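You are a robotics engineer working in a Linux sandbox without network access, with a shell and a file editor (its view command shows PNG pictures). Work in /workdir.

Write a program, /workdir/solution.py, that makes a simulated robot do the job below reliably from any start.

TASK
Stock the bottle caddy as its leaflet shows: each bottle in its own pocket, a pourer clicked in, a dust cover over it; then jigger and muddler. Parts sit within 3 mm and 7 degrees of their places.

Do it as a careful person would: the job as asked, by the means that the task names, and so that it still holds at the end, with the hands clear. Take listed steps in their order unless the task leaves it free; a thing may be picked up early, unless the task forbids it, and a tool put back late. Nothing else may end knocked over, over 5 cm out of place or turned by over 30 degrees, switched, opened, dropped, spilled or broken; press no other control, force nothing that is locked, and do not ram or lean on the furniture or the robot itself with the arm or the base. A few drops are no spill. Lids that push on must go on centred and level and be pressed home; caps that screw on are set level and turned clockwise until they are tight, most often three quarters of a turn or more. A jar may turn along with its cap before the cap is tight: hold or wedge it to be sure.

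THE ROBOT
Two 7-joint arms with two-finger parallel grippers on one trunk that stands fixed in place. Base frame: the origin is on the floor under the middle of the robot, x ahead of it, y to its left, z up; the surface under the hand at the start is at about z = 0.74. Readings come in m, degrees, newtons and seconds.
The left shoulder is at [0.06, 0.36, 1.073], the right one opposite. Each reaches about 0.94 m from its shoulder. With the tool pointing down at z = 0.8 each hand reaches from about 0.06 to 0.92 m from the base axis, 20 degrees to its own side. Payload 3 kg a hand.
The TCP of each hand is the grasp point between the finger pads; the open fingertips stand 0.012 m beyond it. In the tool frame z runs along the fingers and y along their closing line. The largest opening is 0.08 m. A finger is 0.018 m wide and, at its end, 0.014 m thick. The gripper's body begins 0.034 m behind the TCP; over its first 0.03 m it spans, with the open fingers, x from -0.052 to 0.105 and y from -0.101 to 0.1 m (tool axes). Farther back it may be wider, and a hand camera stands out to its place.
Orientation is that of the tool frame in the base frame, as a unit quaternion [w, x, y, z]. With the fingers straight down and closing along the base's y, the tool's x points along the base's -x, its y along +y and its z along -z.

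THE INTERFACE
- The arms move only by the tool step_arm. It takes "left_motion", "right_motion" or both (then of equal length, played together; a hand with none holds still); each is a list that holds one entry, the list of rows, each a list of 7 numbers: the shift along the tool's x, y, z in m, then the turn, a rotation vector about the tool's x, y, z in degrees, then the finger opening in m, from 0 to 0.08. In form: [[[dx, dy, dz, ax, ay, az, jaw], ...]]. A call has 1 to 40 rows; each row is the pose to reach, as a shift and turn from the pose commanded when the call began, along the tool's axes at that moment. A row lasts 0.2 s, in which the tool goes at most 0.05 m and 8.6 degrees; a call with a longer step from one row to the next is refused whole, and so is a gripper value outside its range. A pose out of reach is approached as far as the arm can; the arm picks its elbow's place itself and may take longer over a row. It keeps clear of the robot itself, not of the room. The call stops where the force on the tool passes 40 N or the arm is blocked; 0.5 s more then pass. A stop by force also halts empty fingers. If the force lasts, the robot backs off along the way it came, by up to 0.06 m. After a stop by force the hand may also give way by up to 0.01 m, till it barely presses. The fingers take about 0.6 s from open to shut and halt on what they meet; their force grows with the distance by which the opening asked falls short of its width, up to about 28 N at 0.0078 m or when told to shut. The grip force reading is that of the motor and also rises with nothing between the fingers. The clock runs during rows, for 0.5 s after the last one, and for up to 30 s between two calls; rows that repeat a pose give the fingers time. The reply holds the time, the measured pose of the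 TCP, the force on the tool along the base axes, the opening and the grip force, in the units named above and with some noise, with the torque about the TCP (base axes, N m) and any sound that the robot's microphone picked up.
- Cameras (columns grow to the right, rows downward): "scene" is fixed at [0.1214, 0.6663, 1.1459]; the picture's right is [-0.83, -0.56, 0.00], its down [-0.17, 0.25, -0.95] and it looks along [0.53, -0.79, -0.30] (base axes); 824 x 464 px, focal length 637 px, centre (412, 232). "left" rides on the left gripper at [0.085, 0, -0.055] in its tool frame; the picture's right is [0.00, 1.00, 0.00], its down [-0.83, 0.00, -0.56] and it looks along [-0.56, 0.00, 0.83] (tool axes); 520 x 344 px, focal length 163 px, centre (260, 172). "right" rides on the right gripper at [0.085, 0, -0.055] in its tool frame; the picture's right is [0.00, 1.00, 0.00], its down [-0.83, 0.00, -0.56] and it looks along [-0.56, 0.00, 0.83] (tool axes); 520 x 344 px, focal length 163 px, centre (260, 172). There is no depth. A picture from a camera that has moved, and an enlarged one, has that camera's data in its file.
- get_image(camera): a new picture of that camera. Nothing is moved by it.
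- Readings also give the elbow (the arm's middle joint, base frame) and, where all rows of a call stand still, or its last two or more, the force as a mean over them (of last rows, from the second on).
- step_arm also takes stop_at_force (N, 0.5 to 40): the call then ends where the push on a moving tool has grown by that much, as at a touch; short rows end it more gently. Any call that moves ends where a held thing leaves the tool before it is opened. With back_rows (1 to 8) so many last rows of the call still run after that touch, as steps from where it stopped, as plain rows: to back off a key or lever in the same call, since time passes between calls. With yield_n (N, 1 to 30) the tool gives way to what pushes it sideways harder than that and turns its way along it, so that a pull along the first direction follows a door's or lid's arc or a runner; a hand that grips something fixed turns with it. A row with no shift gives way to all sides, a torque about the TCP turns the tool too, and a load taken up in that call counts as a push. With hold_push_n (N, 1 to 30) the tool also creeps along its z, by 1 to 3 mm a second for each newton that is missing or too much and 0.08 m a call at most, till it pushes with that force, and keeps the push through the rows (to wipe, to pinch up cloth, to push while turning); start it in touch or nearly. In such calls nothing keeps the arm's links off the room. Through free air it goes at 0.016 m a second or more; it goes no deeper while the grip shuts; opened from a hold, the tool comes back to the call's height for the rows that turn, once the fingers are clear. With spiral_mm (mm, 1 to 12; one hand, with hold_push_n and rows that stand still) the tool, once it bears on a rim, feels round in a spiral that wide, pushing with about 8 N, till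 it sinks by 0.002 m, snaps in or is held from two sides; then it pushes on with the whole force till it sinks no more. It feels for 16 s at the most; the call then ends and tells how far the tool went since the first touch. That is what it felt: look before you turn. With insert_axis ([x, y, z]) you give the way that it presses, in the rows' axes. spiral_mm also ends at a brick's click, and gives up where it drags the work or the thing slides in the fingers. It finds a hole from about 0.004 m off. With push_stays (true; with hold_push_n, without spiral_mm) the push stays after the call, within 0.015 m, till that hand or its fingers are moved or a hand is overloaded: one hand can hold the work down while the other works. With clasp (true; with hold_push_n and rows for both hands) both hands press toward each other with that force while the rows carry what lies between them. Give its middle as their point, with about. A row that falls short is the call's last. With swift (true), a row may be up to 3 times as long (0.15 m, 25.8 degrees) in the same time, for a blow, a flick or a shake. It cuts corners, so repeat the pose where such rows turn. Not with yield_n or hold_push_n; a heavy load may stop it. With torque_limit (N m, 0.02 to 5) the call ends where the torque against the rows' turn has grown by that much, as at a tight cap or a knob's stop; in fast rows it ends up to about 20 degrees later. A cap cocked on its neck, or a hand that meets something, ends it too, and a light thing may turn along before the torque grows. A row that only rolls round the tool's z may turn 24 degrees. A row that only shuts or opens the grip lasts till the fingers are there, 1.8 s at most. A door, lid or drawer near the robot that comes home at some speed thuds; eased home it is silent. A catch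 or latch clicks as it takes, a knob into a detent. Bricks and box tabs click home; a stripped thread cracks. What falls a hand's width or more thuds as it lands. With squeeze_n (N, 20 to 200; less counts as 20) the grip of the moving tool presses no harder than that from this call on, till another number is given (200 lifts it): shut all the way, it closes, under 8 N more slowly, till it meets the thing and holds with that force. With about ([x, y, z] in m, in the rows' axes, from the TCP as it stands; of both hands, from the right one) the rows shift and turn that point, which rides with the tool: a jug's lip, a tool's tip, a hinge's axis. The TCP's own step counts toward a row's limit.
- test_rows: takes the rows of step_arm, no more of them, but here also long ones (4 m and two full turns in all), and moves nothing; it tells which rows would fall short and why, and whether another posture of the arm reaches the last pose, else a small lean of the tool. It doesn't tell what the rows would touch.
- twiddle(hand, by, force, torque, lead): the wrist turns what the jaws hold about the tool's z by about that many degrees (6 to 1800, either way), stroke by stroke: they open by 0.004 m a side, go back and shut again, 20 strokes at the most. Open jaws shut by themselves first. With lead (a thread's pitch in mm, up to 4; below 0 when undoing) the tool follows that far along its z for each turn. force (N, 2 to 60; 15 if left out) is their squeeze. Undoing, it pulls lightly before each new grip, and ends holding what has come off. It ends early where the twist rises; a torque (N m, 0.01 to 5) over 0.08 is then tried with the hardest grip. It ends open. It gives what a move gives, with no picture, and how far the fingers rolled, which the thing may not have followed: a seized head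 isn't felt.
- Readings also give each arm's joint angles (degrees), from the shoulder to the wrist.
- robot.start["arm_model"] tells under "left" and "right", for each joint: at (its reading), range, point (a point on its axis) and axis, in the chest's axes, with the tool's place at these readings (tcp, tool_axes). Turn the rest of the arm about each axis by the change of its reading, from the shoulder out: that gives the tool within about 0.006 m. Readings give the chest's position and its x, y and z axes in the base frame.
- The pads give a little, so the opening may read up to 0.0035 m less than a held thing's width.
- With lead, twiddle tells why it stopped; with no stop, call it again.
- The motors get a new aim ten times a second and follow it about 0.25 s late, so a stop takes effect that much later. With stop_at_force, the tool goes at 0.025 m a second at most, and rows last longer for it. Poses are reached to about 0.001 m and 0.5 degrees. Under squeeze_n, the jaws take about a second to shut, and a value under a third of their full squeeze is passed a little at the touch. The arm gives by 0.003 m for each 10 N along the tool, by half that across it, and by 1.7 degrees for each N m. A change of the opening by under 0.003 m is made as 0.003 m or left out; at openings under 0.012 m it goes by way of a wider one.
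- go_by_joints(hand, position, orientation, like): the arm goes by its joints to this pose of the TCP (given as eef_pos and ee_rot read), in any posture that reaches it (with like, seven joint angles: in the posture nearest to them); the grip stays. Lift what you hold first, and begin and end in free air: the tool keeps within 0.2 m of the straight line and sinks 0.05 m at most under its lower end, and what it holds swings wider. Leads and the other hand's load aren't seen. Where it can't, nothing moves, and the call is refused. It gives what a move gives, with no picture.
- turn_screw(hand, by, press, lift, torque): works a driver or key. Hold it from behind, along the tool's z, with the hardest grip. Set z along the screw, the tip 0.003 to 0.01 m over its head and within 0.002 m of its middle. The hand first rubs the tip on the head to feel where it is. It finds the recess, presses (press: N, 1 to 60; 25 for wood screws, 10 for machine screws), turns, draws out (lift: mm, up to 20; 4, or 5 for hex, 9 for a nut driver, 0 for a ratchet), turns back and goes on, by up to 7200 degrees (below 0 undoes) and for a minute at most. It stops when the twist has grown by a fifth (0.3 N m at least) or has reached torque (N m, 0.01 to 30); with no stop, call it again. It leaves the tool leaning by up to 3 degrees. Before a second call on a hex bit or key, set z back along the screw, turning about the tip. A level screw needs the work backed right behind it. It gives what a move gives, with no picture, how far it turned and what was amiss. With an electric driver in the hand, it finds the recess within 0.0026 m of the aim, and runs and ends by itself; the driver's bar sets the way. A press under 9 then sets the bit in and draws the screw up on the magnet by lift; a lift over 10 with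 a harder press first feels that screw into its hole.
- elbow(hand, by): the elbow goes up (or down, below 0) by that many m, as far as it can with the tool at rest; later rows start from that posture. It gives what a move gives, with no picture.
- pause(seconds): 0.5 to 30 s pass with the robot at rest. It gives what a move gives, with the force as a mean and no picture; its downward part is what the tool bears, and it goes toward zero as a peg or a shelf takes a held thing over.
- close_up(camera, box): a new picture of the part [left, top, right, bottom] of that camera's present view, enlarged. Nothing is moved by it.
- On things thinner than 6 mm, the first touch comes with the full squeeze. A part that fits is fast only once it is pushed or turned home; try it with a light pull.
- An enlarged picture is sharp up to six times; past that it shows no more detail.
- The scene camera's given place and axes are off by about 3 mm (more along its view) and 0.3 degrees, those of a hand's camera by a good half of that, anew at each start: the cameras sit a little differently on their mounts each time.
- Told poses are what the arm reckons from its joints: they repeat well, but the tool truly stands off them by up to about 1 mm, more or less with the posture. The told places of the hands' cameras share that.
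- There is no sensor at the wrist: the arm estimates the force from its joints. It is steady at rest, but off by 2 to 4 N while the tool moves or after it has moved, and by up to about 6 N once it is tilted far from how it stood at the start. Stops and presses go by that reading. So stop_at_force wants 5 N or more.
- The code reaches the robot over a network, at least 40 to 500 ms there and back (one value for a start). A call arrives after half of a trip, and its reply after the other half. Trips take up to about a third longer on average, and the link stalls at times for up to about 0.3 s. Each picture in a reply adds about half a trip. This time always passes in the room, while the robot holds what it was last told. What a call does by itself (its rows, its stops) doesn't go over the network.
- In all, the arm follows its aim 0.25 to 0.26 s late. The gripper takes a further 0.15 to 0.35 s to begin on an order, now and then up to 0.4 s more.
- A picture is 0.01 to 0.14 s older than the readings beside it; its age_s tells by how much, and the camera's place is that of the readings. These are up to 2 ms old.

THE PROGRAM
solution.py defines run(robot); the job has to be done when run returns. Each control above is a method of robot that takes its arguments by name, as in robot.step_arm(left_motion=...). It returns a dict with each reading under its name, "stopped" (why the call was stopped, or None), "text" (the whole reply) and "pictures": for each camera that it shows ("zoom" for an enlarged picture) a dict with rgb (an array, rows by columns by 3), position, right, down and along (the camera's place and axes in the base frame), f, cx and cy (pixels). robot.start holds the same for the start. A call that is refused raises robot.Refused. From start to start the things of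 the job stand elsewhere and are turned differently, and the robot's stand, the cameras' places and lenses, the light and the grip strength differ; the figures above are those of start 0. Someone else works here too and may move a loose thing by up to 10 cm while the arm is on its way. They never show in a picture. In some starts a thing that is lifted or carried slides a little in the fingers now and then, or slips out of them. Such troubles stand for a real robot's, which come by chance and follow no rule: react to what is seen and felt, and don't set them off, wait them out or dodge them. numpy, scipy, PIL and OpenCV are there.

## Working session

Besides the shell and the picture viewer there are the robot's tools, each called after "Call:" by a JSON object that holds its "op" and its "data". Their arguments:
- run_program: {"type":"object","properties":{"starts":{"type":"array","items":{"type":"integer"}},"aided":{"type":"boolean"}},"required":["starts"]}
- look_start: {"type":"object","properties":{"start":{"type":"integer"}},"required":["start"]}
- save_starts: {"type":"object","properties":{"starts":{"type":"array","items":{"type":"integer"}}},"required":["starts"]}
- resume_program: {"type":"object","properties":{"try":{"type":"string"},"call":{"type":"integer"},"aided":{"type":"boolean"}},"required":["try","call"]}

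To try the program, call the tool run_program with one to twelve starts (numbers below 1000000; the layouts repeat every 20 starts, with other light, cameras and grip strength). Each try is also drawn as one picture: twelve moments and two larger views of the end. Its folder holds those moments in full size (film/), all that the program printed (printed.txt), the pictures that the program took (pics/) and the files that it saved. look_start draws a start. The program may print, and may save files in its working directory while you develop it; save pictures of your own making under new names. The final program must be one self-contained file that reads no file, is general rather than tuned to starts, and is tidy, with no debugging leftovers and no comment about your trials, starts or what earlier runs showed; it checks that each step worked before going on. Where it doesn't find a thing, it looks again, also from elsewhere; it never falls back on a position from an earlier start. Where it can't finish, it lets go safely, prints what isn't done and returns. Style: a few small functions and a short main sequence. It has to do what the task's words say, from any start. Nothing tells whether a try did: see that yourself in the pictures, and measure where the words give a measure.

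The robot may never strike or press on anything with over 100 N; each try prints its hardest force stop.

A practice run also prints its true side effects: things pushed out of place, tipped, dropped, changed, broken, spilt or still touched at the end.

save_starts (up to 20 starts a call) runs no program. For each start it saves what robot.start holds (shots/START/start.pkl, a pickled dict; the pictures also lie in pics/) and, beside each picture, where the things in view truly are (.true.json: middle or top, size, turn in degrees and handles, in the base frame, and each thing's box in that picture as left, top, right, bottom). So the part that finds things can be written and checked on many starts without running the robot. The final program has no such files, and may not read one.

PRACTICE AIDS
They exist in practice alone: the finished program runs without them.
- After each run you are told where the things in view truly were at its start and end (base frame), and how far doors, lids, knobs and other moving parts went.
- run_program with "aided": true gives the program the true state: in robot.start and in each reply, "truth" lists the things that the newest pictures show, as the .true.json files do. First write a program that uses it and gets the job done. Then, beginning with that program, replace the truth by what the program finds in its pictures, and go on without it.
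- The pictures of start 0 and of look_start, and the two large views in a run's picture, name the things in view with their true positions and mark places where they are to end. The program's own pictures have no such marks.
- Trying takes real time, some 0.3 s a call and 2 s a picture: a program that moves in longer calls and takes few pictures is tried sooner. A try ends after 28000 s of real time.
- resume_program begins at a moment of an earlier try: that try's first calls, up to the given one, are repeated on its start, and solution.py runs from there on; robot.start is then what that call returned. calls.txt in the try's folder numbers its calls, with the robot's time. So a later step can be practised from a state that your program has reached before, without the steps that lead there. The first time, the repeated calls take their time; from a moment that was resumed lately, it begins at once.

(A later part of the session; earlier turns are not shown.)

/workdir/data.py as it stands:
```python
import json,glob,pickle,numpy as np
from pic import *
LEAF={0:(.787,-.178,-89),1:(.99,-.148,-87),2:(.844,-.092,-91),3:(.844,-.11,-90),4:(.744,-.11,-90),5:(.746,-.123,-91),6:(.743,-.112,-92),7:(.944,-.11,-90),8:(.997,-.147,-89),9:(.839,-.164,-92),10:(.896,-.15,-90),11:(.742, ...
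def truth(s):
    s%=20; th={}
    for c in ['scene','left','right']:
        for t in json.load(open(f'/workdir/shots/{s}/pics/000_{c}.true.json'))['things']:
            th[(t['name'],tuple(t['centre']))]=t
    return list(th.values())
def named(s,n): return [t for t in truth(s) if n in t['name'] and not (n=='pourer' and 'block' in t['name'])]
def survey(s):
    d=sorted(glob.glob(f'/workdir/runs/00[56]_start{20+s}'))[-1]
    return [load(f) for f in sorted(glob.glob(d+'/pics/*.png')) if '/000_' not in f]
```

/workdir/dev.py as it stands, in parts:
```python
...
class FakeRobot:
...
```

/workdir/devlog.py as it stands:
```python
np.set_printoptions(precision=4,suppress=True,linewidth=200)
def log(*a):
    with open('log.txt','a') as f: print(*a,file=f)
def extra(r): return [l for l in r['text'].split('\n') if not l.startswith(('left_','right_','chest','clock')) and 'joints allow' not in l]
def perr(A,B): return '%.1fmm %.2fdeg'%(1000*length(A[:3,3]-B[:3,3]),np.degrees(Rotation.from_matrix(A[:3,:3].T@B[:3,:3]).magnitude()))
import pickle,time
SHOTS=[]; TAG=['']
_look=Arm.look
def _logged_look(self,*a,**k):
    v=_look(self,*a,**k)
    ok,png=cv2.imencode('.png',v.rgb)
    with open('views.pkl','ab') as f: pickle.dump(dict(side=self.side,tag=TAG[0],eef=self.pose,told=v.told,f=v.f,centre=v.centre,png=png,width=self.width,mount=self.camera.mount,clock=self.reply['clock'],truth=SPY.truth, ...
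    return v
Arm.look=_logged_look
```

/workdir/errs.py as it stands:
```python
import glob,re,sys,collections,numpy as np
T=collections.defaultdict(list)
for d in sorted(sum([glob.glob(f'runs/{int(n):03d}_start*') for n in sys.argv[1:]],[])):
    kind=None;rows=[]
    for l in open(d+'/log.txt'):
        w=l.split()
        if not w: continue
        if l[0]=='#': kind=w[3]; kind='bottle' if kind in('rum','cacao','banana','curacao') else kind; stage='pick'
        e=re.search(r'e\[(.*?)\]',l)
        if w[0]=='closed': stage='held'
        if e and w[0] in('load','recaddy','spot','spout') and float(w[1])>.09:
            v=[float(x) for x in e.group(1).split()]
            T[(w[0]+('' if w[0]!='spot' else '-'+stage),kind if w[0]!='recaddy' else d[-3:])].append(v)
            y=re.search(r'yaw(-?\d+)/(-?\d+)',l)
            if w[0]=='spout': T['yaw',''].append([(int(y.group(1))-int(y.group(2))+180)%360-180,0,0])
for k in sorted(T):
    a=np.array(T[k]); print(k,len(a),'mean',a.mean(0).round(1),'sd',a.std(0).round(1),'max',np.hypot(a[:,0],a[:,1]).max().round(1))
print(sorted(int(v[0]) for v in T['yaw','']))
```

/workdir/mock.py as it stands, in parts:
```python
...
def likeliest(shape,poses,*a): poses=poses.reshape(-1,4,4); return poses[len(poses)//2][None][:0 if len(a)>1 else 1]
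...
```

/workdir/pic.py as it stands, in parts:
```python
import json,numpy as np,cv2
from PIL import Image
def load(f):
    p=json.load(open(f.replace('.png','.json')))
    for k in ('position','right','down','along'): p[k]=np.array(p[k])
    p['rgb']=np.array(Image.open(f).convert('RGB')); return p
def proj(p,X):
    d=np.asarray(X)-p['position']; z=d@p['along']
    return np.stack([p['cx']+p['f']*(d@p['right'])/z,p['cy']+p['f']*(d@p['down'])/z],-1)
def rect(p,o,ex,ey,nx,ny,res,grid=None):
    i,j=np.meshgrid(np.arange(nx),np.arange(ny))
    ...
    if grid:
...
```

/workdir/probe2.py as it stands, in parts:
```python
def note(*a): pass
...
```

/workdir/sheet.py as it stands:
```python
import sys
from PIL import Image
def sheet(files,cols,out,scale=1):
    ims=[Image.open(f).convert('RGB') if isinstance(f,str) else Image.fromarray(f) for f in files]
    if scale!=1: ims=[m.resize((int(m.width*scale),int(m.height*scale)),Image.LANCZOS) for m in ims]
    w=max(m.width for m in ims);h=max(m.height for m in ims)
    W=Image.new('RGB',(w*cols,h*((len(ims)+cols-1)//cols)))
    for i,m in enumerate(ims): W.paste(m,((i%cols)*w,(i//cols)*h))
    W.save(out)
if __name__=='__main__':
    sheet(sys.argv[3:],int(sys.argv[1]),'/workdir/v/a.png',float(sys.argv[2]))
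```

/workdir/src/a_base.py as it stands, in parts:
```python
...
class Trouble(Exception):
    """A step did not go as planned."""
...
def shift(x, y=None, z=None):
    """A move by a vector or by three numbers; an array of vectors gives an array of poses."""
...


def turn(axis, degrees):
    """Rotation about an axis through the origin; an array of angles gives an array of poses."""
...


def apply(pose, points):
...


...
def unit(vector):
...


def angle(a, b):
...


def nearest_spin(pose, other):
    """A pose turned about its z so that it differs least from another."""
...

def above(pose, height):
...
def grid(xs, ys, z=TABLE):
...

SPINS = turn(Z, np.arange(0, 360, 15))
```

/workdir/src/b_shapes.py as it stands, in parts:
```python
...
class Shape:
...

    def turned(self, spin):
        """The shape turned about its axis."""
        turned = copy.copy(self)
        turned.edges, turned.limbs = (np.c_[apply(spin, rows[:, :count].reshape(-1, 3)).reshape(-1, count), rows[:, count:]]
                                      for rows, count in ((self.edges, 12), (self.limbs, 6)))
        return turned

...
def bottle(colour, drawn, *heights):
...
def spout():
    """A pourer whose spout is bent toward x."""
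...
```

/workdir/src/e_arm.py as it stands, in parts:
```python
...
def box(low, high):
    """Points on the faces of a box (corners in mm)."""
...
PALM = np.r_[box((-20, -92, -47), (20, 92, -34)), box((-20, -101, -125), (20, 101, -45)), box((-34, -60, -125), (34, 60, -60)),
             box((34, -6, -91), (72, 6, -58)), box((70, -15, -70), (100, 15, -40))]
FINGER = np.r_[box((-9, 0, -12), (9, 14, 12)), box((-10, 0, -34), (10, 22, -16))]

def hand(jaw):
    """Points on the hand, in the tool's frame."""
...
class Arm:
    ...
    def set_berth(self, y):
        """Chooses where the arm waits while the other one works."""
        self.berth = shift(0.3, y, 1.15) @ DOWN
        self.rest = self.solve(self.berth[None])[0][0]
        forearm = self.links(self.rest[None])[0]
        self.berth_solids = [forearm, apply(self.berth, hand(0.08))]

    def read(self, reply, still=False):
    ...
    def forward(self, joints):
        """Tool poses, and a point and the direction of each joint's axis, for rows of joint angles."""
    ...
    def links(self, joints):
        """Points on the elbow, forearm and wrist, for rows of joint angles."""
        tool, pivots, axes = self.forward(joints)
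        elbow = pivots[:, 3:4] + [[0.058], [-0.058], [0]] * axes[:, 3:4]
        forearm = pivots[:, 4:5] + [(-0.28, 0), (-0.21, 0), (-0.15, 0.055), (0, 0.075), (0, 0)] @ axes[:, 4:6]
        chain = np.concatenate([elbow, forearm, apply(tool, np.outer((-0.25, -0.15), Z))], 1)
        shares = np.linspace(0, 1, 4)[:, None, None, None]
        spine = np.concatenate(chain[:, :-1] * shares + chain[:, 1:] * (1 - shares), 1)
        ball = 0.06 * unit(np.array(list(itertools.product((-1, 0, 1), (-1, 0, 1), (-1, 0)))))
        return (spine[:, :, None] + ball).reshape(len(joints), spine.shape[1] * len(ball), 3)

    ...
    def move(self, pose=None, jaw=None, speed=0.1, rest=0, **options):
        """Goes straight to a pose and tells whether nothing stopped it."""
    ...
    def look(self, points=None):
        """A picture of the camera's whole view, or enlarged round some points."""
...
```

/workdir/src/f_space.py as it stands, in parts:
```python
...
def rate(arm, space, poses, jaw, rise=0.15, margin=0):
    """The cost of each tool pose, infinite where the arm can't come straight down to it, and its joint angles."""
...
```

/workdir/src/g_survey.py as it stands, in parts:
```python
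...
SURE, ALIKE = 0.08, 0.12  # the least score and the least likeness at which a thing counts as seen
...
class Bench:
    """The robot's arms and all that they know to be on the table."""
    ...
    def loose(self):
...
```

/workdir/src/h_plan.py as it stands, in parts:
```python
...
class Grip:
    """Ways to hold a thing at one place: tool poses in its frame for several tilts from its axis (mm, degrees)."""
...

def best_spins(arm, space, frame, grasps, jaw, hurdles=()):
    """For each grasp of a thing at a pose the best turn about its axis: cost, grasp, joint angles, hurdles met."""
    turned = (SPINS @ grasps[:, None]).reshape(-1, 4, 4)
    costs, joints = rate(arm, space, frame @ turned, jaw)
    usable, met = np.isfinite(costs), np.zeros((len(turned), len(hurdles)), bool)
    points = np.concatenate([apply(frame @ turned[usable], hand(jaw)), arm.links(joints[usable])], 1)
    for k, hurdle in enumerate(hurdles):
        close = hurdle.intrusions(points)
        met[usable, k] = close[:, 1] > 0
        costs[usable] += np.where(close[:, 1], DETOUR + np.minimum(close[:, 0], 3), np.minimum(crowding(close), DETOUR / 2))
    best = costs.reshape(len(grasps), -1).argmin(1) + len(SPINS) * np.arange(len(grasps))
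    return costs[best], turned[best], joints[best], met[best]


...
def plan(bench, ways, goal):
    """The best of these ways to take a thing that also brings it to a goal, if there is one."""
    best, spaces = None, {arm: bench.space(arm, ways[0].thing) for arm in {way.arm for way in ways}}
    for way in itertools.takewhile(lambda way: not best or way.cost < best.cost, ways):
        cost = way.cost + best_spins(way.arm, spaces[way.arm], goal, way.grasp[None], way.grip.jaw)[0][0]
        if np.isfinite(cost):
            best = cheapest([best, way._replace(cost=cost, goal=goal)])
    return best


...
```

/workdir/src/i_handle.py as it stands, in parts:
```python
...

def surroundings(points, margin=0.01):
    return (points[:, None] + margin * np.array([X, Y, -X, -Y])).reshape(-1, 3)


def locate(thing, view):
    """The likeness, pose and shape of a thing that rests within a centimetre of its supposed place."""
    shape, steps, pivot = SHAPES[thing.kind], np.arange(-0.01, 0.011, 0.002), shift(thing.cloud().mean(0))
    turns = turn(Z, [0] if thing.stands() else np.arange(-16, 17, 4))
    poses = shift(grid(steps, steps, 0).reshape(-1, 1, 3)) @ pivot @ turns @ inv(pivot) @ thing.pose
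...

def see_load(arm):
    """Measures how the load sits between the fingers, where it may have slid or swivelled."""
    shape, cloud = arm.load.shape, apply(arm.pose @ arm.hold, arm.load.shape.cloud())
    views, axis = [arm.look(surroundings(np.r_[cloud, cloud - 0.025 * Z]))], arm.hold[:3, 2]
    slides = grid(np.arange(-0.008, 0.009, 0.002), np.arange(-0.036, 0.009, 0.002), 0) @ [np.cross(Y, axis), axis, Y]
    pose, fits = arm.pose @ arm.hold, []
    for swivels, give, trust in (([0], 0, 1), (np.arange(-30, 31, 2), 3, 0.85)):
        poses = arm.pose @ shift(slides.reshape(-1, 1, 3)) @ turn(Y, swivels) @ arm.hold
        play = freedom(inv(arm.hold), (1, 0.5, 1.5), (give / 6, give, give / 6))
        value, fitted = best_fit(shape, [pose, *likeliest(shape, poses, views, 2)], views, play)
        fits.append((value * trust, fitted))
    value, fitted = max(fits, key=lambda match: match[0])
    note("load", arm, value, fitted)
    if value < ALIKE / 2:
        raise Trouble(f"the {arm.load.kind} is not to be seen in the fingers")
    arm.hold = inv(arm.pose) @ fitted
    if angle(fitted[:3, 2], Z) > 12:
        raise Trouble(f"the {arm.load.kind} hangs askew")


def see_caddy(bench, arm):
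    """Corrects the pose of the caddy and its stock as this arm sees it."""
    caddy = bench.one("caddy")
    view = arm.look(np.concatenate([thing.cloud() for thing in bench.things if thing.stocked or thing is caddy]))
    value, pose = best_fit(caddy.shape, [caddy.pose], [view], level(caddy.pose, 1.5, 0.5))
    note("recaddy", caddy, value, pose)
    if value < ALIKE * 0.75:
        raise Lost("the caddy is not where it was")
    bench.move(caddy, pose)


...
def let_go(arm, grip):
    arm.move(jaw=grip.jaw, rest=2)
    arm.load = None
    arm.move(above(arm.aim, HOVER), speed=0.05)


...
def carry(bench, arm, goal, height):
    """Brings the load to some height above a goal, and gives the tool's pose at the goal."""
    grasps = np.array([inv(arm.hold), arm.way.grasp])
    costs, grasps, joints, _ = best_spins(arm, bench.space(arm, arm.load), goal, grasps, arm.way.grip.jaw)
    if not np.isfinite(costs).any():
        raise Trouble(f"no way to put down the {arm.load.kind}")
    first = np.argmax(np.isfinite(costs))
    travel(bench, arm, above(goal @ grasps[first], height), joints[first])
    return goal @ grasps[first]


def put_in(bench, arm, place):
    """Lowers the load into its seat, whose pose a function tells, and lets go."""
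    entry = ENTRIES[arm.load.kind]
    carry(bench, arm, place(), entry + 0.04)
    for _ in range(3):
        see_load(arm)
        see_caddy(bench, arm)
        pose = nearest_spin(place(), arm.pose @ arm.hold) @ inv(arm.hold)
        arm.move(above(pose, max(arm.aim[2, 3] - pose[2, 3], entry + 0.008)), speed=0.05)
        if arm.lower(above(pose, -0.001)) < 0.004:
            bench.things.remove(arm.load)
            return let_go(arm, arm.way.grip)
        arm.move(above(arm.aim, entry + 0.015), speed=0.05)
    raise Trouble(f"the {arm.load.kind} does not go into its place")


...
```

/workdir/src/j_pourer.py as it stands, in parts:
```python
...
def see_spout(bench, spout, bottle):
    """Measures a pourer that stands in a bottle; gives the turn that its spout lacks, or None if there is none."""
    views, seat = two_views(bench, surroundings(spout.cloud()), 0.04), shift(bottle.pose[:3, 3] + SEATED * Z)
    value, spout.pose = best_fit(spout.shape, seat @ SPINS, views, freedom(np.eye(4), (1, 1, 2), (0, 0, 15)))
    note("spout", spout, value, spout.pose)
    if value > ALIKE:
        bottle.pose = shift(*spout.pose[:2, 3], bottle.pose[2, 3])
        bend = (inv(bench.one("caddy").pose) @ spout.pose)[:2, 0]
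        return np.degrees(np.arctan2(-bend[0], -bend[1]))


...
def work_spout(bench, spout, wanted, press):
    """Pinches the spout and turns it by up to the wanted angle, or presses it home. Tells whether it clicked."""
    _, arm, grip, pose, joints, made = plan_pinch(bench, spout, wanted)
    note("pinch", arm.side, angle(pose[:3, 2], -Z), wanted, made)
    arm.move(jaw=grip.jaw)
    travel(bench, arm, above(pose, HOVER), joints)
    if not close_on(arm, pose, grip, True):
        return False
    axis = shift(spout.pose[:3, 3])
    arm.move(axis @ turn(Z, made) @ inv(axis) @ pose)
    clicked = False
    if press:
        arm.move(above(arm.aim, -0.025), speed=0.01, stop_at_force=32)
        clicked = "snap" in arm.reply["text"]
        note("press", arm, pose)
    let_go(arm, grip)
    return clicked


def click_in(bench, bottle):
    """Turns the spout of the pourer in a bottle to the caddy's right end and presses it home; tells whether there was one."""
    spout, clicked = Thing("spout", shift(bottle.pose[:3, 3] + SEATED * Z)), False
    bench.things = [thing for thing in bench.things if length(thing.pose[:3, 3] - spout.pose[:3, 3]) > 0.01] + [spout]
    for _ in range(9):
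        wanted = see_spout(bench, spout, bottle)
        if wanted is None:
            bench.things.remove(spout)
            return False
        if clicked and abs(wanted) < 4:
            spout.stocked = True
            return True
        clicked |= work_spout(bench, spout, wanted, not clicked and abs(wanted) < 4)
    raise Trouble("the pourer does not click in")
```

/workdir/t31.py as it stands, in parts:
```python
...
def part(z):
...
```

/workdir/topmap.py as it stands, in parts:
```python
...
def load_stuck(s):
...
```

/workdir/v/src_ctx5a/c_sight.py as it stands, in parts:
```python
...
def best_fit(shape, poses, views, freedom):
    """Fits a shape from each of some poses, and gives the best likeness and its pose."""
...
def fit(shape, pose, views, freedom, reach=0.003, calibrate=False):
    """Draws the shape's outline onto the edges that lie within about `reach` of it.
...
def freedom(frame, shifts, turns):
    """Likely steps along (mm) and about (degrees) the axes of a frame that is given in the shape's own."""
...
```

```bash
cd /workdir && cat runs/026_start7/log.txt; cp $(ls runs/026_start7/pics/*zoom.png | tail -1) v/a.png
```

```text
xaxis [ 0.5   -0.     0.866] [ 0.866  0.    -0.5  ]
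True
t 45 0 h 14.7 model 14.9 F [-1.  2.  1.] M [-0.18, -0.14, -0.13] [-0.709  0.002  0.705]
t 52 0 h 14.5 model 14.6 F [-2.  2.  1.] M [-0.11, -0.38, -0.27] [-0.785 -0.003  0.62 ]
t 56 0 h 17.8 model 14.3 F [-2.  4.  2.] M [-0.35, -0.03, -0.43] [-0.829  0.004  0.56 ]
t 60 0 h 22.7 model 13.8 F [-1.  0.  1.] M [-0.06, -0.12, -0.26] [-0.868 -0.     0.496]
t 65 0 h 27.9 model 13.3 F [-2.  2.  2.] M [-0.04, 0.09, -0.28] [-0.905 -0.002  0.425]
t 70 0 h 33.6 model 12.6 F [-0.  0.  2.] M [-0.09, -0.09, -0.14] [-0.941  0.005  0.337]
t 75 0 h 38.1 model 17.2 F [-1.  2.  1.] M [-0.05, -0.15, -0.35] [-0.965 -0.004  0.263]
t 80 0 h 43.2 model 23.2 F [-2.  2. -0.] M [0.01, -0.26, -0.4] [-0.985  0.002  0.173]
t 70 8 h 35.4 model 20.0 F [-1.  4.  2.] M [-0.14, 0.14, -0.37] [-0.932  0.138  0.334]
t 70 -8 h 34.8 model 19.7 F [-1.  1.  1.] M [-0.12, -0.12, -0.15] [-0.93  -0.138  0.342]
t 62 12 h 27.4 model 21.0 F [-1.  3.  1.] M [-0.12, -0.09, -0.38] [-0.864  0.21   0.458]
side True
left 0.5 [(0.1, True), (0, True), (-0.1, True), (-0.2, True), (-0.3, 'ik')]
left 0.42 [(0.1, True), (0, True), (-0.1, True), (-0.2, True), (-0.3, 'REF')]
left 0.36 [(0.1, True), (0, True), (-0.1, True), (-0.2, True)]
left 0.3 [(0.1, True), (0, True), (-0.1, True), (-0.2, True)]
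right 0.5 [(-0.1, True), (0, True), (0.1, True), (0.2, True), (0.3, True)]
right 0.42 [(-0.1, True), (0, True), (0.1, True), (0.2, True), (0.3, True)]
right 0.36 [(-0.1, True), (0, True), (0.1, True), (0.2, True), (0.3, True)]
right 0.3 [(-0.1, True), (0, True), (0.1, True), (0.2, True), (0.3, True)]
```

View /workdir/v/a.png

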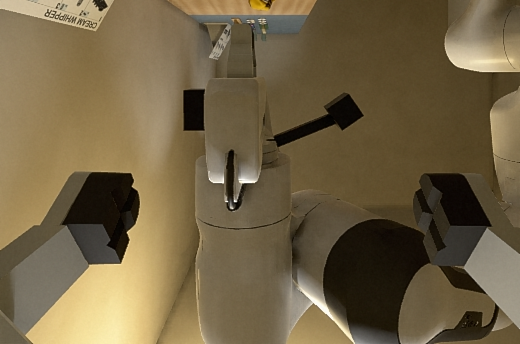

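```bash
cd /workdir && python3 - <<'E'
def sub(p,*pairs):
    p='src/'+p+'.py'; s=open(p).read()
    for a,b in pairs:
        assert s.count(a)==1,(p,a,s.count(a)); s=s.replace(a,b)
    open(p,'w').write(s)
sub('a_base',('''SPINS = turn(Z, np.arange(0, 360, 15))
''','''def surroundings(points, margin=0.01):
    return (points[:, None] + margin * np.array([X, Y, -X, -Y])).reshape(-1, 3)


SPIN_ANGLES = np.r_[0:180:15, -180:0:15]
SPINS = turn(Z, SPIN_ANGLES)

'''))
sub('e_arm',("box((34, -6, -91), (72, 6, -58)), box((70, -15, -70), (100, 15, -40))]",
 "box((34, -6, -91), (72, 6, -58)), box((70, -15, -70), (100, 15, -40)), box((-52, -15, -81), (-20, 15, -45))]"),
 ('''        forearm = self.links(self.rest[None])[0]
        self.berth_solids = [forearm, apply(self.berth, hand(0.08))]''',
  '''        self.berth_solids = [self.links(self.rest[None])[0], surroundings(apply(self.berth, hand(0.08)), 0.05)]'''))
sub('b_shapes',('''    def turned(self, spin):''','''    def top(self, height):
        """The shape with only the outline above a height."""
        top = copy.copy(self)
        top.edges, top.limbs = (rows[rows[:, 2] > height] for rows in (self.edges, self.limbs))
        return top

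    def turned(self, spin):'''))
sub('h_plan',('''def best_spins(arm, space, frame, grasps, jaw, hurdles=()):''','''def best_spins(arm, space, frame, grasps, jaw, hurdles=(), extras=0):'''),
 ('''    best = costs.reshape(len(grasps), -1).argmin(1) + len(SPINS) * np.arange(len(grasps))
    return costs[best], turned[best], joints[best], met[best]
''','''    costs = costs.reshape(len(grasps), -1) + extras
    best = costs.argmin(1) + len(SPINS) * np.arange(len(grasps))
    return costs.min(1), turned[best], joints[best], met[best]


def best_placings(arm, space, goal, grasps, jaw):
    """The same for putting a thing down. A lying one should keep its underside, or it will roll away."""
    return best_spins(arm, space, goal, grasps, jaw, extras=0 if goal[2, 2] > 0.7 else abs(SPIN_ANGLES) / 20)
'''),
 ("way.cost + best_spins(way.arm,","way.cost + best_placings(way.arm,"))
s=open('src/i_handle.py').read()
a=s.index('def see_load'); b=s.index('def see_caddy')
s=s[:a]+'''def see_load(arm):
    """Measures how the load sits between the fingers, where it may have slid or swivelled."""
    shape, cloud = arm.load.shape, apply(arm.pose @ arm.hold, arm.load.shape.cloud())
    views, axis, fits = [arm.look(surroundings(np.r_[cloud, cloud - 0.025 * Z]))], arm.hold[:3, 2], []
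    sight = inv(arm.hold) @ turn(Y, -90 + angle(arm.lens.told[:3, 3], X))  # its z lies along the line of sight, where pictures tell least
    for across, along, swivels, trust in SLIPS:
        slides = grid(across, along, 0).reshape(-1, 1, 3) @ [np.cross(Y, axis), axis, Y] / 1000
        poses = likeliest(shape, arm.pose @ shift(slides) @ turn(Y, swivels) @ arm.hold, views)
        value, pose = best_fit(shape, poses, views, freedom(sight, (1.5, 0.7, 0.4), (0, np.ptp(swivels) / 30, 0)))
        fits.append((value * trust, pose))
    value, pose = max(fits, key=lambda match: match[0])
    note("load", arm, value, pose)
    if value < ALIKE * 0.75:
        raise Trouble(f"the {arm.load.kind} is not to be seen in the fingers")
    arm.hold = inv(arm.pose) @ pose
    if angle(pose[:3, 2], Z) > 12:
        raise Trouble(f"the {arm.load.kind} hangs askew")


'''+s[b:]
open('src/i_handle.py','w').write(s)
sub('i_handle',('''

def surroundings(points, margin=0.01):
    return (points[:, None] + margin * np.array([X, Y, -X, -Y])).reshape(-1, 3)
''','''SLIPS = [  # how a load may move in the fingers (mm across and along its axis, degrees), and how readily that is believed
    ([0], [0], [0], 1), ([0], range(-36, 3), [0], 0.9), (range(-8, 9), range(-24, 3), [0], 0.82),
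    (range(-8, 9, 2), range(-24, 3, 2), range(-30, 31, 3), 0.7),
]
'''),
('''    arm.move(jaw=grip.jaw, rest=2)
    arm.load = None''','''    """Stops pressing, opens the fingers and lifts them clear."""
    arm.move(arm.pose, jaw=grip.jaw, rest=2)
    arm.load = None'''),
("joints, _ = best_spins(arm,","joints, _ = best_placings(arm,"),
("(pose, -0.001)) < 0.004:","(pose, -0.001)) < 0.0055:"))
sub('j_pourer',('''    value, spout.pose = best_fit(spout.shape, seat @ SPINS, views, freedom(np.eye(4), (1, 1, 2), (0, 0, 15)))
    note("spout", spout, value, spout.pose)
    if value > ALIKE:
        bottle.pose = shift(*spout.pose[:2, 3], bottle.pose[2, 3])
''','''    value, pose = best_fit(spout.shape, seat @ SPINS, views, freedom(np.eye(4), (1, 1, 2), (0, 0, 15)))
    if value > ALIKE:
        singles = [fit(spout.shape.top(0.034), pose, [view], freedom(np.eye(4), [0.5] * 3, (0, 0, 15)), 0.0007) for view in views]
        spout.pose, bottle.pose = nearest_spin(pose, np.mean(singles, 0)), shift(*pose[:2, 3], bottle.pose[2, 3])
        note("spout", spout, value, spout.pose)
'''),
("above(arm.aim, -0.025)","above(arm.aim, -0.027)"),
("if clicked and abs(wanted) < 4:","if clicked and abs(wanted) < 3.2:"))
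E
python3 - <<'E'
import sys; sys.path.insert(0,'/workdir')
import os; os.chdir('/workdir')
from dev import *
b=Bench(FakeRobot(0)); a=b.arms[0]
print(a.lens.told[:3,3], turn(Y,-90+angle(a.lens.told[:3,3],X))[:3,2], unit(a.lens.told[:3,3]))
E
```

```text
[ 0.0859 -0.0009 -0.055 ] [-0.8422  0.      0.5391] [ 0.8422 -0.0092 -0.539 ]
```

```bash
cd /workdir
export OMP_NUM_THREADS=1 OPENBLAS_NUM_THREADS=1
(HOOK=hook1.py python3 mock.py "[8,0,2,4,6,10,12,14,16,18]" > o1.txt 2>&1 &) ; HOOK=hook1.py python3 mock.py "[7,1,3,5,9,11,13,15,17,19]" > o2.txt 2>&1; sleep 20; cat o1.txt o2.txt
```

```text
Still running in the background as job /tmp/bash_jobs.1000/b3c39ee90769 (pid 8787).
```

```bash
cd /workdir; cat o1.txt o2.txt | cut -c1-330; pgrep -fa mock.py
```

```text
  risk 8 3.3 right [ 0.84 -0.13  1.01]
  risk 8 12.5 right [ 0.84 -0.2   1.01]
8  baR0 caR0 cuR0 (rumw25)L9 ruR1 poR2,r45,r45 (pouw29++)R19 poR3,r45,r30,r30 (covw32)R4 (pouw39)R10 poR2,r15 SHORT right [ 0.841 -0.201  0.99 ] [ 18.  64.  -8.  34.  -7.  87. -87.],r45,r30 (mudw22)R3 (pouw29)R12 poR2,r15,r15 coR2 coR2 coR2 coR4 jiR0 muR0 END calls 719 clock 0.0 real 97
  risk 0 1.1 left [0.76 0.22 0.93]
  risk 0 2.0 left [ 0.63 -0.05  0.97]
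0  cuR0 baR0 caR0 ruL1 (pouw39)R11 poR2,r0,r0 (pouw39)R11 poR2,r0,r0 (pouw29)R11 poR2,r0,r0 (pouw39)R12 poR2,r15,r0 coR1 coR1 coR1 coR1 jiR0 muR0 END calls 607 clock 0.0 real 66
2  baR0 caR0 ruR0 cuR0 poR4,r0,r0 poR5,r15,r0 (pouw25)R9 poR2,r0,r0 (pouw39)R10 poR3,r0,r0 coR1 coR1 coR1 coR3 jiR0 muR0 END calls 581 clock 0.0 real 44
4  cuL0 ruR0 baR0 caR0 poR2,r0,r0 poR6,r0,r0 (pouw25)R9 poR2,r0,r0 (pouw29)R11 poR2,r0,r0 coR1 coR1 coR1 coR2 jiR0 muR0 END calls 567 clock 0.0 real 49
6  cuR0 baR0 caR0 ruR0 (pouw29)R10 poR2,r0,r0 (pouw39+)R13 poR2,r0,r0 (pouw39+)R16 poR2,r0,r0 (covw32)R5 (pouw25)R12 poR3,r0,r0 coR1 coR1 coR2 coR2 jiR0 muR0 END calls 636 clock 0.0 real 77
10  baR0 ruR0 cuR0 caR0 poR4,r0,r0 poR4,r0,r0 (pouw25++)R16 poR2,r0,r0 (pouw9+)R17 poR2,r0,r0 coR1 coR1 coR1 coR1 jiR0 muR0 END calls 575 clock 0.0 real 45
12  (covw32)R4 caR0 baR0 cuR0 ruL0 poR4,r0,r0 (pouw39)R11 poR3,r0,r0 (pouw29)R12 poR3,r0,r0 (pouw25++)R15 poR2,r0,r0 coR1 coR1 coR1 coR1 jiR0 muR0 END calls 613 clock 0.0 real 70
14  (pouw19)R10 cuR0 caL0 ruR0 baR0 poR2,r0,r0 poR3,r0,r0 (pouw29)R15 poR2,r0,r0 (mudw22)R3 (pouw39+)R14 poR3,r0,r0 coR2 coR3 coR2 coR3 jiR1 muR2 SHORT right [ 0.448 -0.335  0.948] [  1. -20.   3. 164. -18.  24.  50.] SHORT right [ 0.448 -0.335  0.948] [  1. -20.   3. 164. -18.  24.  50.] SHORT right [ 0.448 -0.335  0.918] [ -4.
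FAIL left from [0.3  0.5  1.15] [-30. -53.   0. 151.   0.  82. -30.] to [0.84 0.17 0.93] [14. 48.  0. 86.  2. 17. -3.] tilt 0>30 [ 0.9515 -0.5498]
   h1.15 v0 worst@69/74 n12 links [0.85 0.16 0.86] H0.99
   h1.15 v0 worst@67/68 n13 links [0.96 0.15 1.08] H2.76
   h1.23 v0 worst@64/66 n19 links [0.97 0.15 1.33] H2.76
   h1.15 v1 worst@71/72 n9 links [0.96 0.16 1.05] H2.76
   h1.20 v1 worst@70/71 n19 links [0.97 0.15 1.28] H2.76
   h1.15 v1 worst@69/73 n2 links [0.89 0.1  1.  ] H1.02
   h1.17 v1 worst@70/71 n17 links [0.97 0.15 1.23] H2.76
   routes 33
16  caR0 ruR0 baR0 cuL3 trouble 75 Trouble('no free way for the left arm')
18  caR0 baR0 cuR0 ruR0 poR5,l15,r15 (pouw39)R12 poR2,r0,r0 (mudw22)R4 poR6,r0,r0 (pouw25++)R17 poR3,r0,r0 coR1 coR1 coR1 coR1 jiR0 muR1 END calls 599 clock 0.0 real 76
7  baR0 caR0 ruR1 (curw25)L4 cuR0 poR3,l15,l15 (pouw19)R11 poR3,r0,r0 (pouw30)R17 (pouw39)R10 poR2,r0,r0 (pouw39+)R11 poR2,r0,r0 coR2 coR1 coR1 coR1 jiR0 muR0 END calls 662 clock 0.0 real 87
  risk 1 1.5 left [ 0.83 -0.05  0.97]
  risk 1 7.2 left [0.3  0.5  1.15]
  risk 1 16.0 right [ 0.83 -0.12  1.01]
1  baR0 cuR0 caR0 ruL3 poR5,l30 SHORT left [ 0.831 -0.049  0.99 ] [ 17.  68.  21.  34.   2.  60. -48.],r45,r45 poR7,r15 SHORT right [ 0.831 -0.123  0.99 ] [ 27.  67. -23.  34.   6.  85.  83.],r45,r30 (mudw22)R3 (pouw25++)R14 poR2,r15,r15 trouble 422 Lost('no way to take the pourer')
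  risk 3 2.0 right [0.66 0.19 0.81]
3  ruR0 cuR0 caR0 baR0 poR5,r15,r0 (pouw39+)R15 poR3,r0,r0 (pouw9)R19 poR2,r15,r0 (pouw39++)R23 poR3,r0,r0 coR1 coR1 coR1 coR2 jiR0 muR0 END calls 613 clock 0.0 real 53
  risk 5 2.1 left [ 0.57 -0.17  0.97]
5  cuR0 ruR0 caR0 baL0 poR6,r15,r0 (pouw29)R11 poR2,r0,r0 (covw32)R3 poR2,r0,r0 (covw32)R5 (pouw39+)R14 poR3,r0,r0 coR1 coR1 coR2 coR3 jiR0 muR0 END calls 612 clock 0.0 real 58
9  ruR0 caR0 cuR0 baR0 (pouw29)R10 poR2,r0,r0 poR4,r0,r0 poR3,r0,r0 (pouw30)R14 poR2,r0,r0 coR1 coR1 coR1 coR1 jiR0 muR0 END calls 561 clock 0.0 real 57
11  ruR0 cuR0 caR0 baR0 (pouw25)R10 poR2,r0,r0 (pouw39)R11 poR3,r0,r0 (pouw39)R11 poR3,r0,r0 (pouw39)R12 poR3,r0,r0 coR1 coR1 coR2 coR2 jiR0 muR0 END calls 600 clock 0.0 real 72
FAIL left from [0.3  0.5  1.15] [-30. -53.   0. 151.   0.  82. -30.] to [0.82 0.2  0.93] [  8.  49.   3.  75.  13.  47. -58.] tilt 0>15 [ 0.9993 -0.5488]
   h1.15 v0 worst@66/74 n2 links [1.   0.24 1.02] H2.76
   h1.15 v0 worst@63/70 n13 links [1.01 0.24 1.21] H2.76
   h1.23 v0 worst@69/73 n17 links [1.02 0.22 1.36] H2.76
   h1.15 v1 worst@74/80 n13 links [1.01 0.22 1.14] H2.76
   h1.20 v1 worst@83/87 n17 links [1.02 0.22 1.36] H2.76
   h1.15 v1 worst@69/74 n13 links [1.   0.22 1.1 ] H2.76
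   h1.17 v1 worst@81/85 n17 links [1.02 0.22 1.36] H2.76
   routes 33
13  caR0 cuR0 ruR0 baL2 trouble 74 Trouble('no free way for the left arm')
  risk 15 4.4 right [ 0.44 -0.24  0.8 ]
  risk 15 3.2 right [ 0.58 -0.02  0.98]
15  caR0 cuR0 baR0 ruR0 poR7,r0,r0 (pouw29)R12 poR2,r0,r0 (pouw39++)R17 poR2,r0,r0 (mudw22)R3 (pouw39++)R17 poR3,r0,r0 coR1 coR2 coR2 coR2 jiR0 muR0 END calls 607 clock 0.0 real 67
  risk 17 0.9 right [ 0.68 -0.    0.97]
17  caR0 ruR0 cuR0 baR0 poR3,r0,r0 (pouw25)R9 poR2,r0,r0 (pouw19)R10 poR2,r0,r0 (pouw39)R12 poR2,r0,r0 coR1 coR1 coR4 coR1 jiR0 muR0 END calls 594 clock 0.0 real 60
19  caR0 cuR0 ruR0 baR0 (pouw39)R10 poR3,r0,r0 (pouw39)R13 poR3,r0,r0 (pouw39++)R20 poR3,r0,r0 (pouw32++)R23 poR3,r0,r0 coR1 coR1 coR2 coR3 jiR0 muR0 END calls 615 clock 0.0 real 68
```

```bash
cd /workdir && cat topmap.py t25.py | head -70; python3 - <<'E'
from dev import *
b=Bench(FakeRobot(13)); a=b.arms[1]
q=np.array([[8,49,3,75,13,47,-58.]]); T,p,ax=a.forward(q); print(T[0].round(2)); print(p[0].round(3)); L=a.links(q)[0]; print(L[L[:,0].argmax()])
E
python3 topmap.py "[1]"
```

```text
import sys; __name__='x'
exec(open('t12.py').read())
def load_stuck(s):
    b=Bench(FakeRobot(s)); th,kind,goal=pickle.load(open(f'v/stuck{s}.pkl','rb'))
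    for k,P,st in th: t=Thing(k,P); t.stocked=st; b.things.append(t)
    b.arms[0].set_berth(max(b.corner[1]+.17,-.5)); return b,kind,goal
COL={'cover':(220,40,40),'pourer':(0,160,0),'muddler':(200,120,0),'block':(230,200,150),'caddy':(120,80,50),'table':(150,150,150),'leaflet':(200,200,255),'jigger':(180,150,0)}
def topmap(b,title,x0=.3,x1=1.1,y0=-.72,y1=.3,k=640):
    im=np.full((int((x1-x0)*k),int((y1-y0)*k),3),255,np.uint8)
    px=lambda p:np.c_[(y1-p[:,1])*k,(x1-p[:,0])*k].astype(np.int32)
    sol=sorted([(s_[:,2].max(),i,t.kind,s_) for i,t in enumerate(b.things) for s_ in t.solids()],key=lambda r:r[:2])
    for h,_,kind,s_ in sol: cv2.fillConvexPoly(im,cv2.convexHull(px(s_)),COL.get(kind,(60,60,200)))
    f=b.one('table').pose[0,3]; cv2.line(im,*map(tuple,px(np.array([[f,-1],[f,1]])).tolist()),(0,0,0))
    for x in np.arange(.4,1.1,.1): cv2.putText(im,'%.1f'%x,tuple(px(np.array([[x,y1]]))[0].tolist()),0,.4,(0,0,0))
    for y in np.arange(-.6,.3,.1): cv2.putText(im,'%.1f'%y,tuple(px(np.array([[x0+.005,y]]))[0].tolist()),0,.4,(0,0,0))
    cv2.putText(im,title,(40,20),0,.6,(0,0,0),2); return im
if len(sys.argv)>1:
    tile([topmap(load_stuck(s)[0],str(s)) for s in eval(sys.argv[1])],2,652)
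import sys; __name__='x'; ARGS=sys.argv[1:]; sys.argv=sys.argv[:1]
exec(open('topmap.py').read())
b,kind,goal=load_stuck(int(ARGS[0]))
for t in b.loose():
    w=any_picks(b,t)[:4]
    print(t.kind,t.pose[:3,3].round(3),[(round(x.cost,1),x.arm.side[0],int(x.grip.width*1000),[(k.kind,k.pose[:2,3].round(2).tolist()) for k in x.blockers]) for x in w])
print([p.round(2) for p in itertools.islice(free_places(b,b.loose()[0]),8)])
tile([topmap(b,ARGS[0])],1,652)
[[-0.49  0.86  0.13  0.82]
 [ 0.83  0.51 -0.23  0.2 ]
 [-0.26 -0.   -0.97  0.88]
 [ 0.    0.    0.    1.  ]]
[[0.06  0.36  1.073]
 [0.06  0.36  1.073]
 [0.296 0.327 1.28 ]
 [0.349 0.315 1.218]
 [0.707 0.247 1.072]
 [0.707 0.247 1.072]
 [0.808 0.221 0.981]]
[0.9947 0.2003 0.9158]
```

View /workdir/v/a.png

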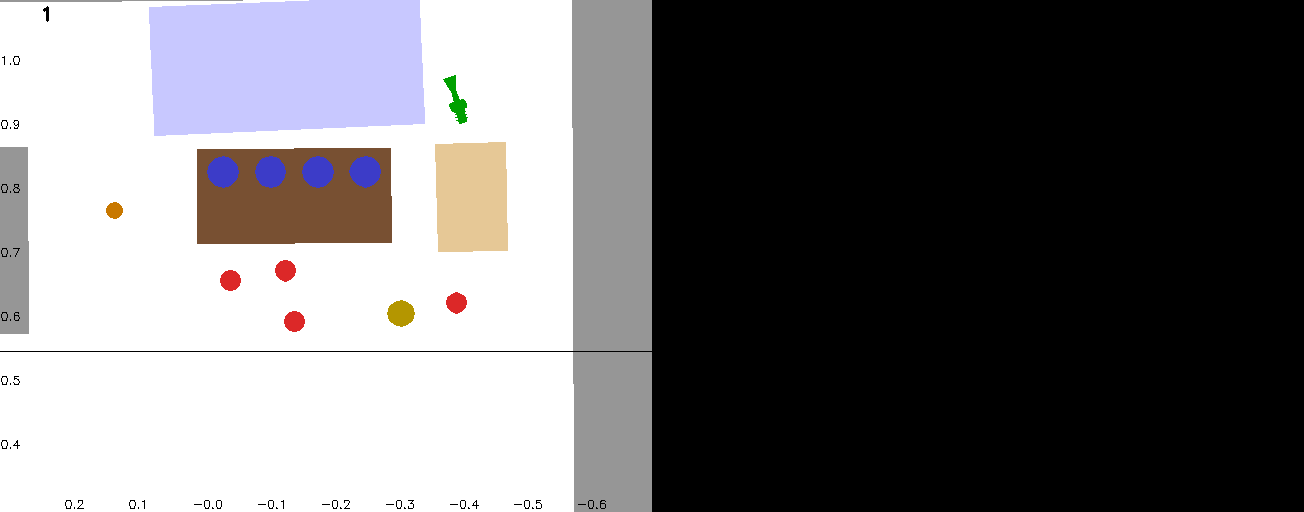

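```bash
cd /workdir && python3 - <<'E'
from dev import *
b=Bench(FakeRobot(13))
for a in b.arms:
    q=np.array([[0,20,0,100,0,60,0.]]); T,p,ax=a.forward(q); print(a.side,ax[0].round(2).tolist())
E
python3 t25.py 1; python3 - <<'E'
from data import *
print([t for t in truth(1) if t['name']=='pourer'])
E
grep -n "^#" runs/022_start101/log.txt | sed -n 5,14p
```

```text
right [[0.0, 0.0, 1.0], [-0.0, 1.0, 0.0], [0.34, 0.0, 0.94], [-0.0, 1.0, 0.0], [0.87, 0.0, -0.5], [-0.0, 1.0, -0.0], [0.0, -0.0, -1.0]]
left [[0.0, 0.0, -1.0], [-0.0, 1.0, 0.0], [-0.34, -0.0, -0.94], [-0.0, 1.0, 0.0], [-0.87, -0.0, 0.5], [-0.0, 1.0, 0.0], [0.0, -0.0, 1.0]]
muddler [0.771 0.121 0.74 ] [(np.float64(0.4), 'l', 22, []), (np.float64(0.4), 'l', 22, []), (np.float64(0.5), 'l', 22, []), (np.float64(0.8), 'r', 22, [])]
cover [ 0.661 -0.06   0.74 ] [(np.float64(0.0), 'r', 32, []), (np.float64(0.4), 'r', 32, []), (np.float64(0.5), 'r', 32, []), (np.float64(0.6), 'r', 32, [])]
cover [ 0.677 -0.146  0.74 ] [(np.float64(0.4), 'r', 32, []), (np.float64(0.5), 'r', 32, []), (np.float64(0.6), 'r', 32, []), (np.float64(0.7), 'r', 32, [])]
cover [ 0.597 -0.16   0.74 ] [(np.float64(0.0), 'r', 32, []), (np.float64(0.4), 'r', 32, []), (np.float64(0.4), 'r', 32, []), (np.float64(0.5), 'r', 32, [])]
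cover [ 0.627 -0.413  0.74 ] [(np.float64(0.0), 'r', 32, []), (np.float64(0.4), 'r', 32, []), (np.float64(0.4), 'r', 32, []), (np.float64(0.5), 'r', 32, [])]
jigger [ 0.61  -0.327  0.74 ] [(np.float64(0.0), 'r', 42, []), (np.float64(0.4), 'r', 42, []), (np.float64(0.4), 'r', 42, []), (np.float64(0.8), 'r', 42, [])]
pourer [ 0.908 -0.424  0.753] []
[array([0.71, 0.12, 0.74]), array([0.65, 0.08, 0.74]), array([0.83, 0.12, 0.74]), array([0.77, 0.06, 0.74]), array([ 0.65, -0.24,  0.74]), array([0.61, 0.02, 0.74]), array([ 0.61, -0.1 ,  0.74])]
[{'name': 'pourer', 'centre': [0.872, -0.529, 0.752], 'size': [0.025, 0.025, 0.074], 'yaw': 85.0, 'tilt': 90, 'foot_top_z': [0.74, 0.765], 'box': [199, 249, 223, 258]}, {'name': 'pourer', 'centre': [0.664, -0.501, 0.752], 'size': [0.025, 0.025, 0.074], 'yaw': -56.0, 'tilt': 90, 'foot_top_z': [0.74, 0.765], 'box': [196, 202, 220, 215]}, {'name': 'pourer', 'centre': [0.942, -0.412, 0.752], 'size': [0.025, 0.025, 0.074], 'yaw': -158.0, 'tilt': 90, 'foot_top_z': [0.74, 0.765], 'box': [243, 257, 253, 271]}, {'name': 'pourer', 'centre': [0.684, -0.289, 0.752], 'size': [0.025, 0.025, 0.074], 'yaw': -109.0, 'tilt': 90, 'foot_top_z': [0.74, 0.765], 'box': [293, 211, 306, 219]}]
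39:#179 t325 STOCK pourer [ 0.684 -0.532] right cost4.1 w25 tilt30
53:#260 t480 STOCK pourer [ 0.672 -0.325] right cost6.2 w25 tilt30
72:#338 t616 SHIFT>0.66,0.06 pourer [ 0.672 -0.325] right cost10.2 w39 tilt15
76:#358 t691 STOCK pourer [0.656 0.057] right cost2.4 w25 tilt46
90:#437 t833 SHIFT>0.63,0.08 muddler [ 0.85  -0.435] right cost3.4 w22 tilt15
96:#457 t880 SHIFT>0.65,-0.37 pourer [ 0.874 -0.492] right cost17.5 w25++ tilt15
101:#480 t937 STOCK pourer [ 0.652 -0.374] right cost4.9 w25 tilt20
131:#622 t1188 SHIFT>0.65,-0.37 pourer [ 0.907 -0.428] right cost28.7 w30++ tilt30
164:#764 t1488 SHIFT>0.65,-0.37 pourer [ 0.907 -0.428] right cost32.6 w30++ tilt30
182:#843 t1662 SHIFT>0.65,-0.36 pourer [ 0.906 -0.426] right cost29.7 w30++ tilt26
```

```bash
cd /workdir && python3 - <<'E'
p='src/e_arm.py'; s=open(p).read()
a="forearm = pivots[:, 4:5] + [(-0.28, 0), (-0.21, 0), (-0.15, 0.055), (0, 0.075), (0, 0)] @ axes[:, 4:6]"
assert a in s
s=s.replace(a,"forearm = pivots[:, 4:5] + (FOREARM * (self.axes[0, 2], 1)) @ axes[:, 4:6]  # the left arm's axes are mirrored")
s=s.replace("FINGER = np.r_","FOREARM = np.array([(-0.28, 0), (-0.21, 0), (-0.15, 0.055), (0, 0.075), (0, 0)])  # along the axes of joints 5 and 6\nFINGER = np.r_")
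open(p,'w').write(s)
E
cat > t35.py <<'E'
import sys; __name__='x'; sys.argv=sys.argv[:1]
exec(open('topmap.py').read())
b,kind,goal=load_stuck(1); t=[t for t in b.loose() if t.kind=='pourer'][0]; a=b.arms[0]
for label,without in(('stuck',[]),('nobottles',[x for x in b.things if x.stocked])):
    space=b.space(a,t,*without); print(label)
    for h,w,side,skew in[(28,25,0,0),(11,19,0,0),(8,19,0,0),(27,29,-1.5,30),(14,30,4,30),(12,24,2,15),(27,28,-1,15),(16,39,5.5,62),(15,35,5,45)]:
        for sg in((1,-1) if skew else(1,)):
            out=[]
            for lift in(0,2,4,6,9.5):
                g=Grip(h,w,np.arange(60,151,5),0,8,lift,side*sg,skew*sg)
                P=(t.pose@turn(Z,np.arange(0,360,7.5))@g.poses[:,None]).reshape(-1,4,4)
                c,q=rate(a,space,P,g.jaw); ok=np.isfinite(c)
                if ok.any(): k=np.argmin(c); out.append('l%g n%d c%.1f phi%d spin%.1f tilt%.0f'%(lift,ok.sum(),c[k],np.unique([*np.arange(60,151,5),*-np.arange(60,151,5)])[k//48],k%48*7.5,angle(P[k,:3,2],-Z)))
            if out: print(' ',h,w,skew*sg,out)
E
python3 t35.py
```

```text
stuck
  12 24 -15 ['l9.5 n1 c3.5 phi115 spin180.0 tilt25']
nobottles
  12 24 -15 ['l9.5 n1 c3.5 phi115 spin180.0 tilt25']
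```

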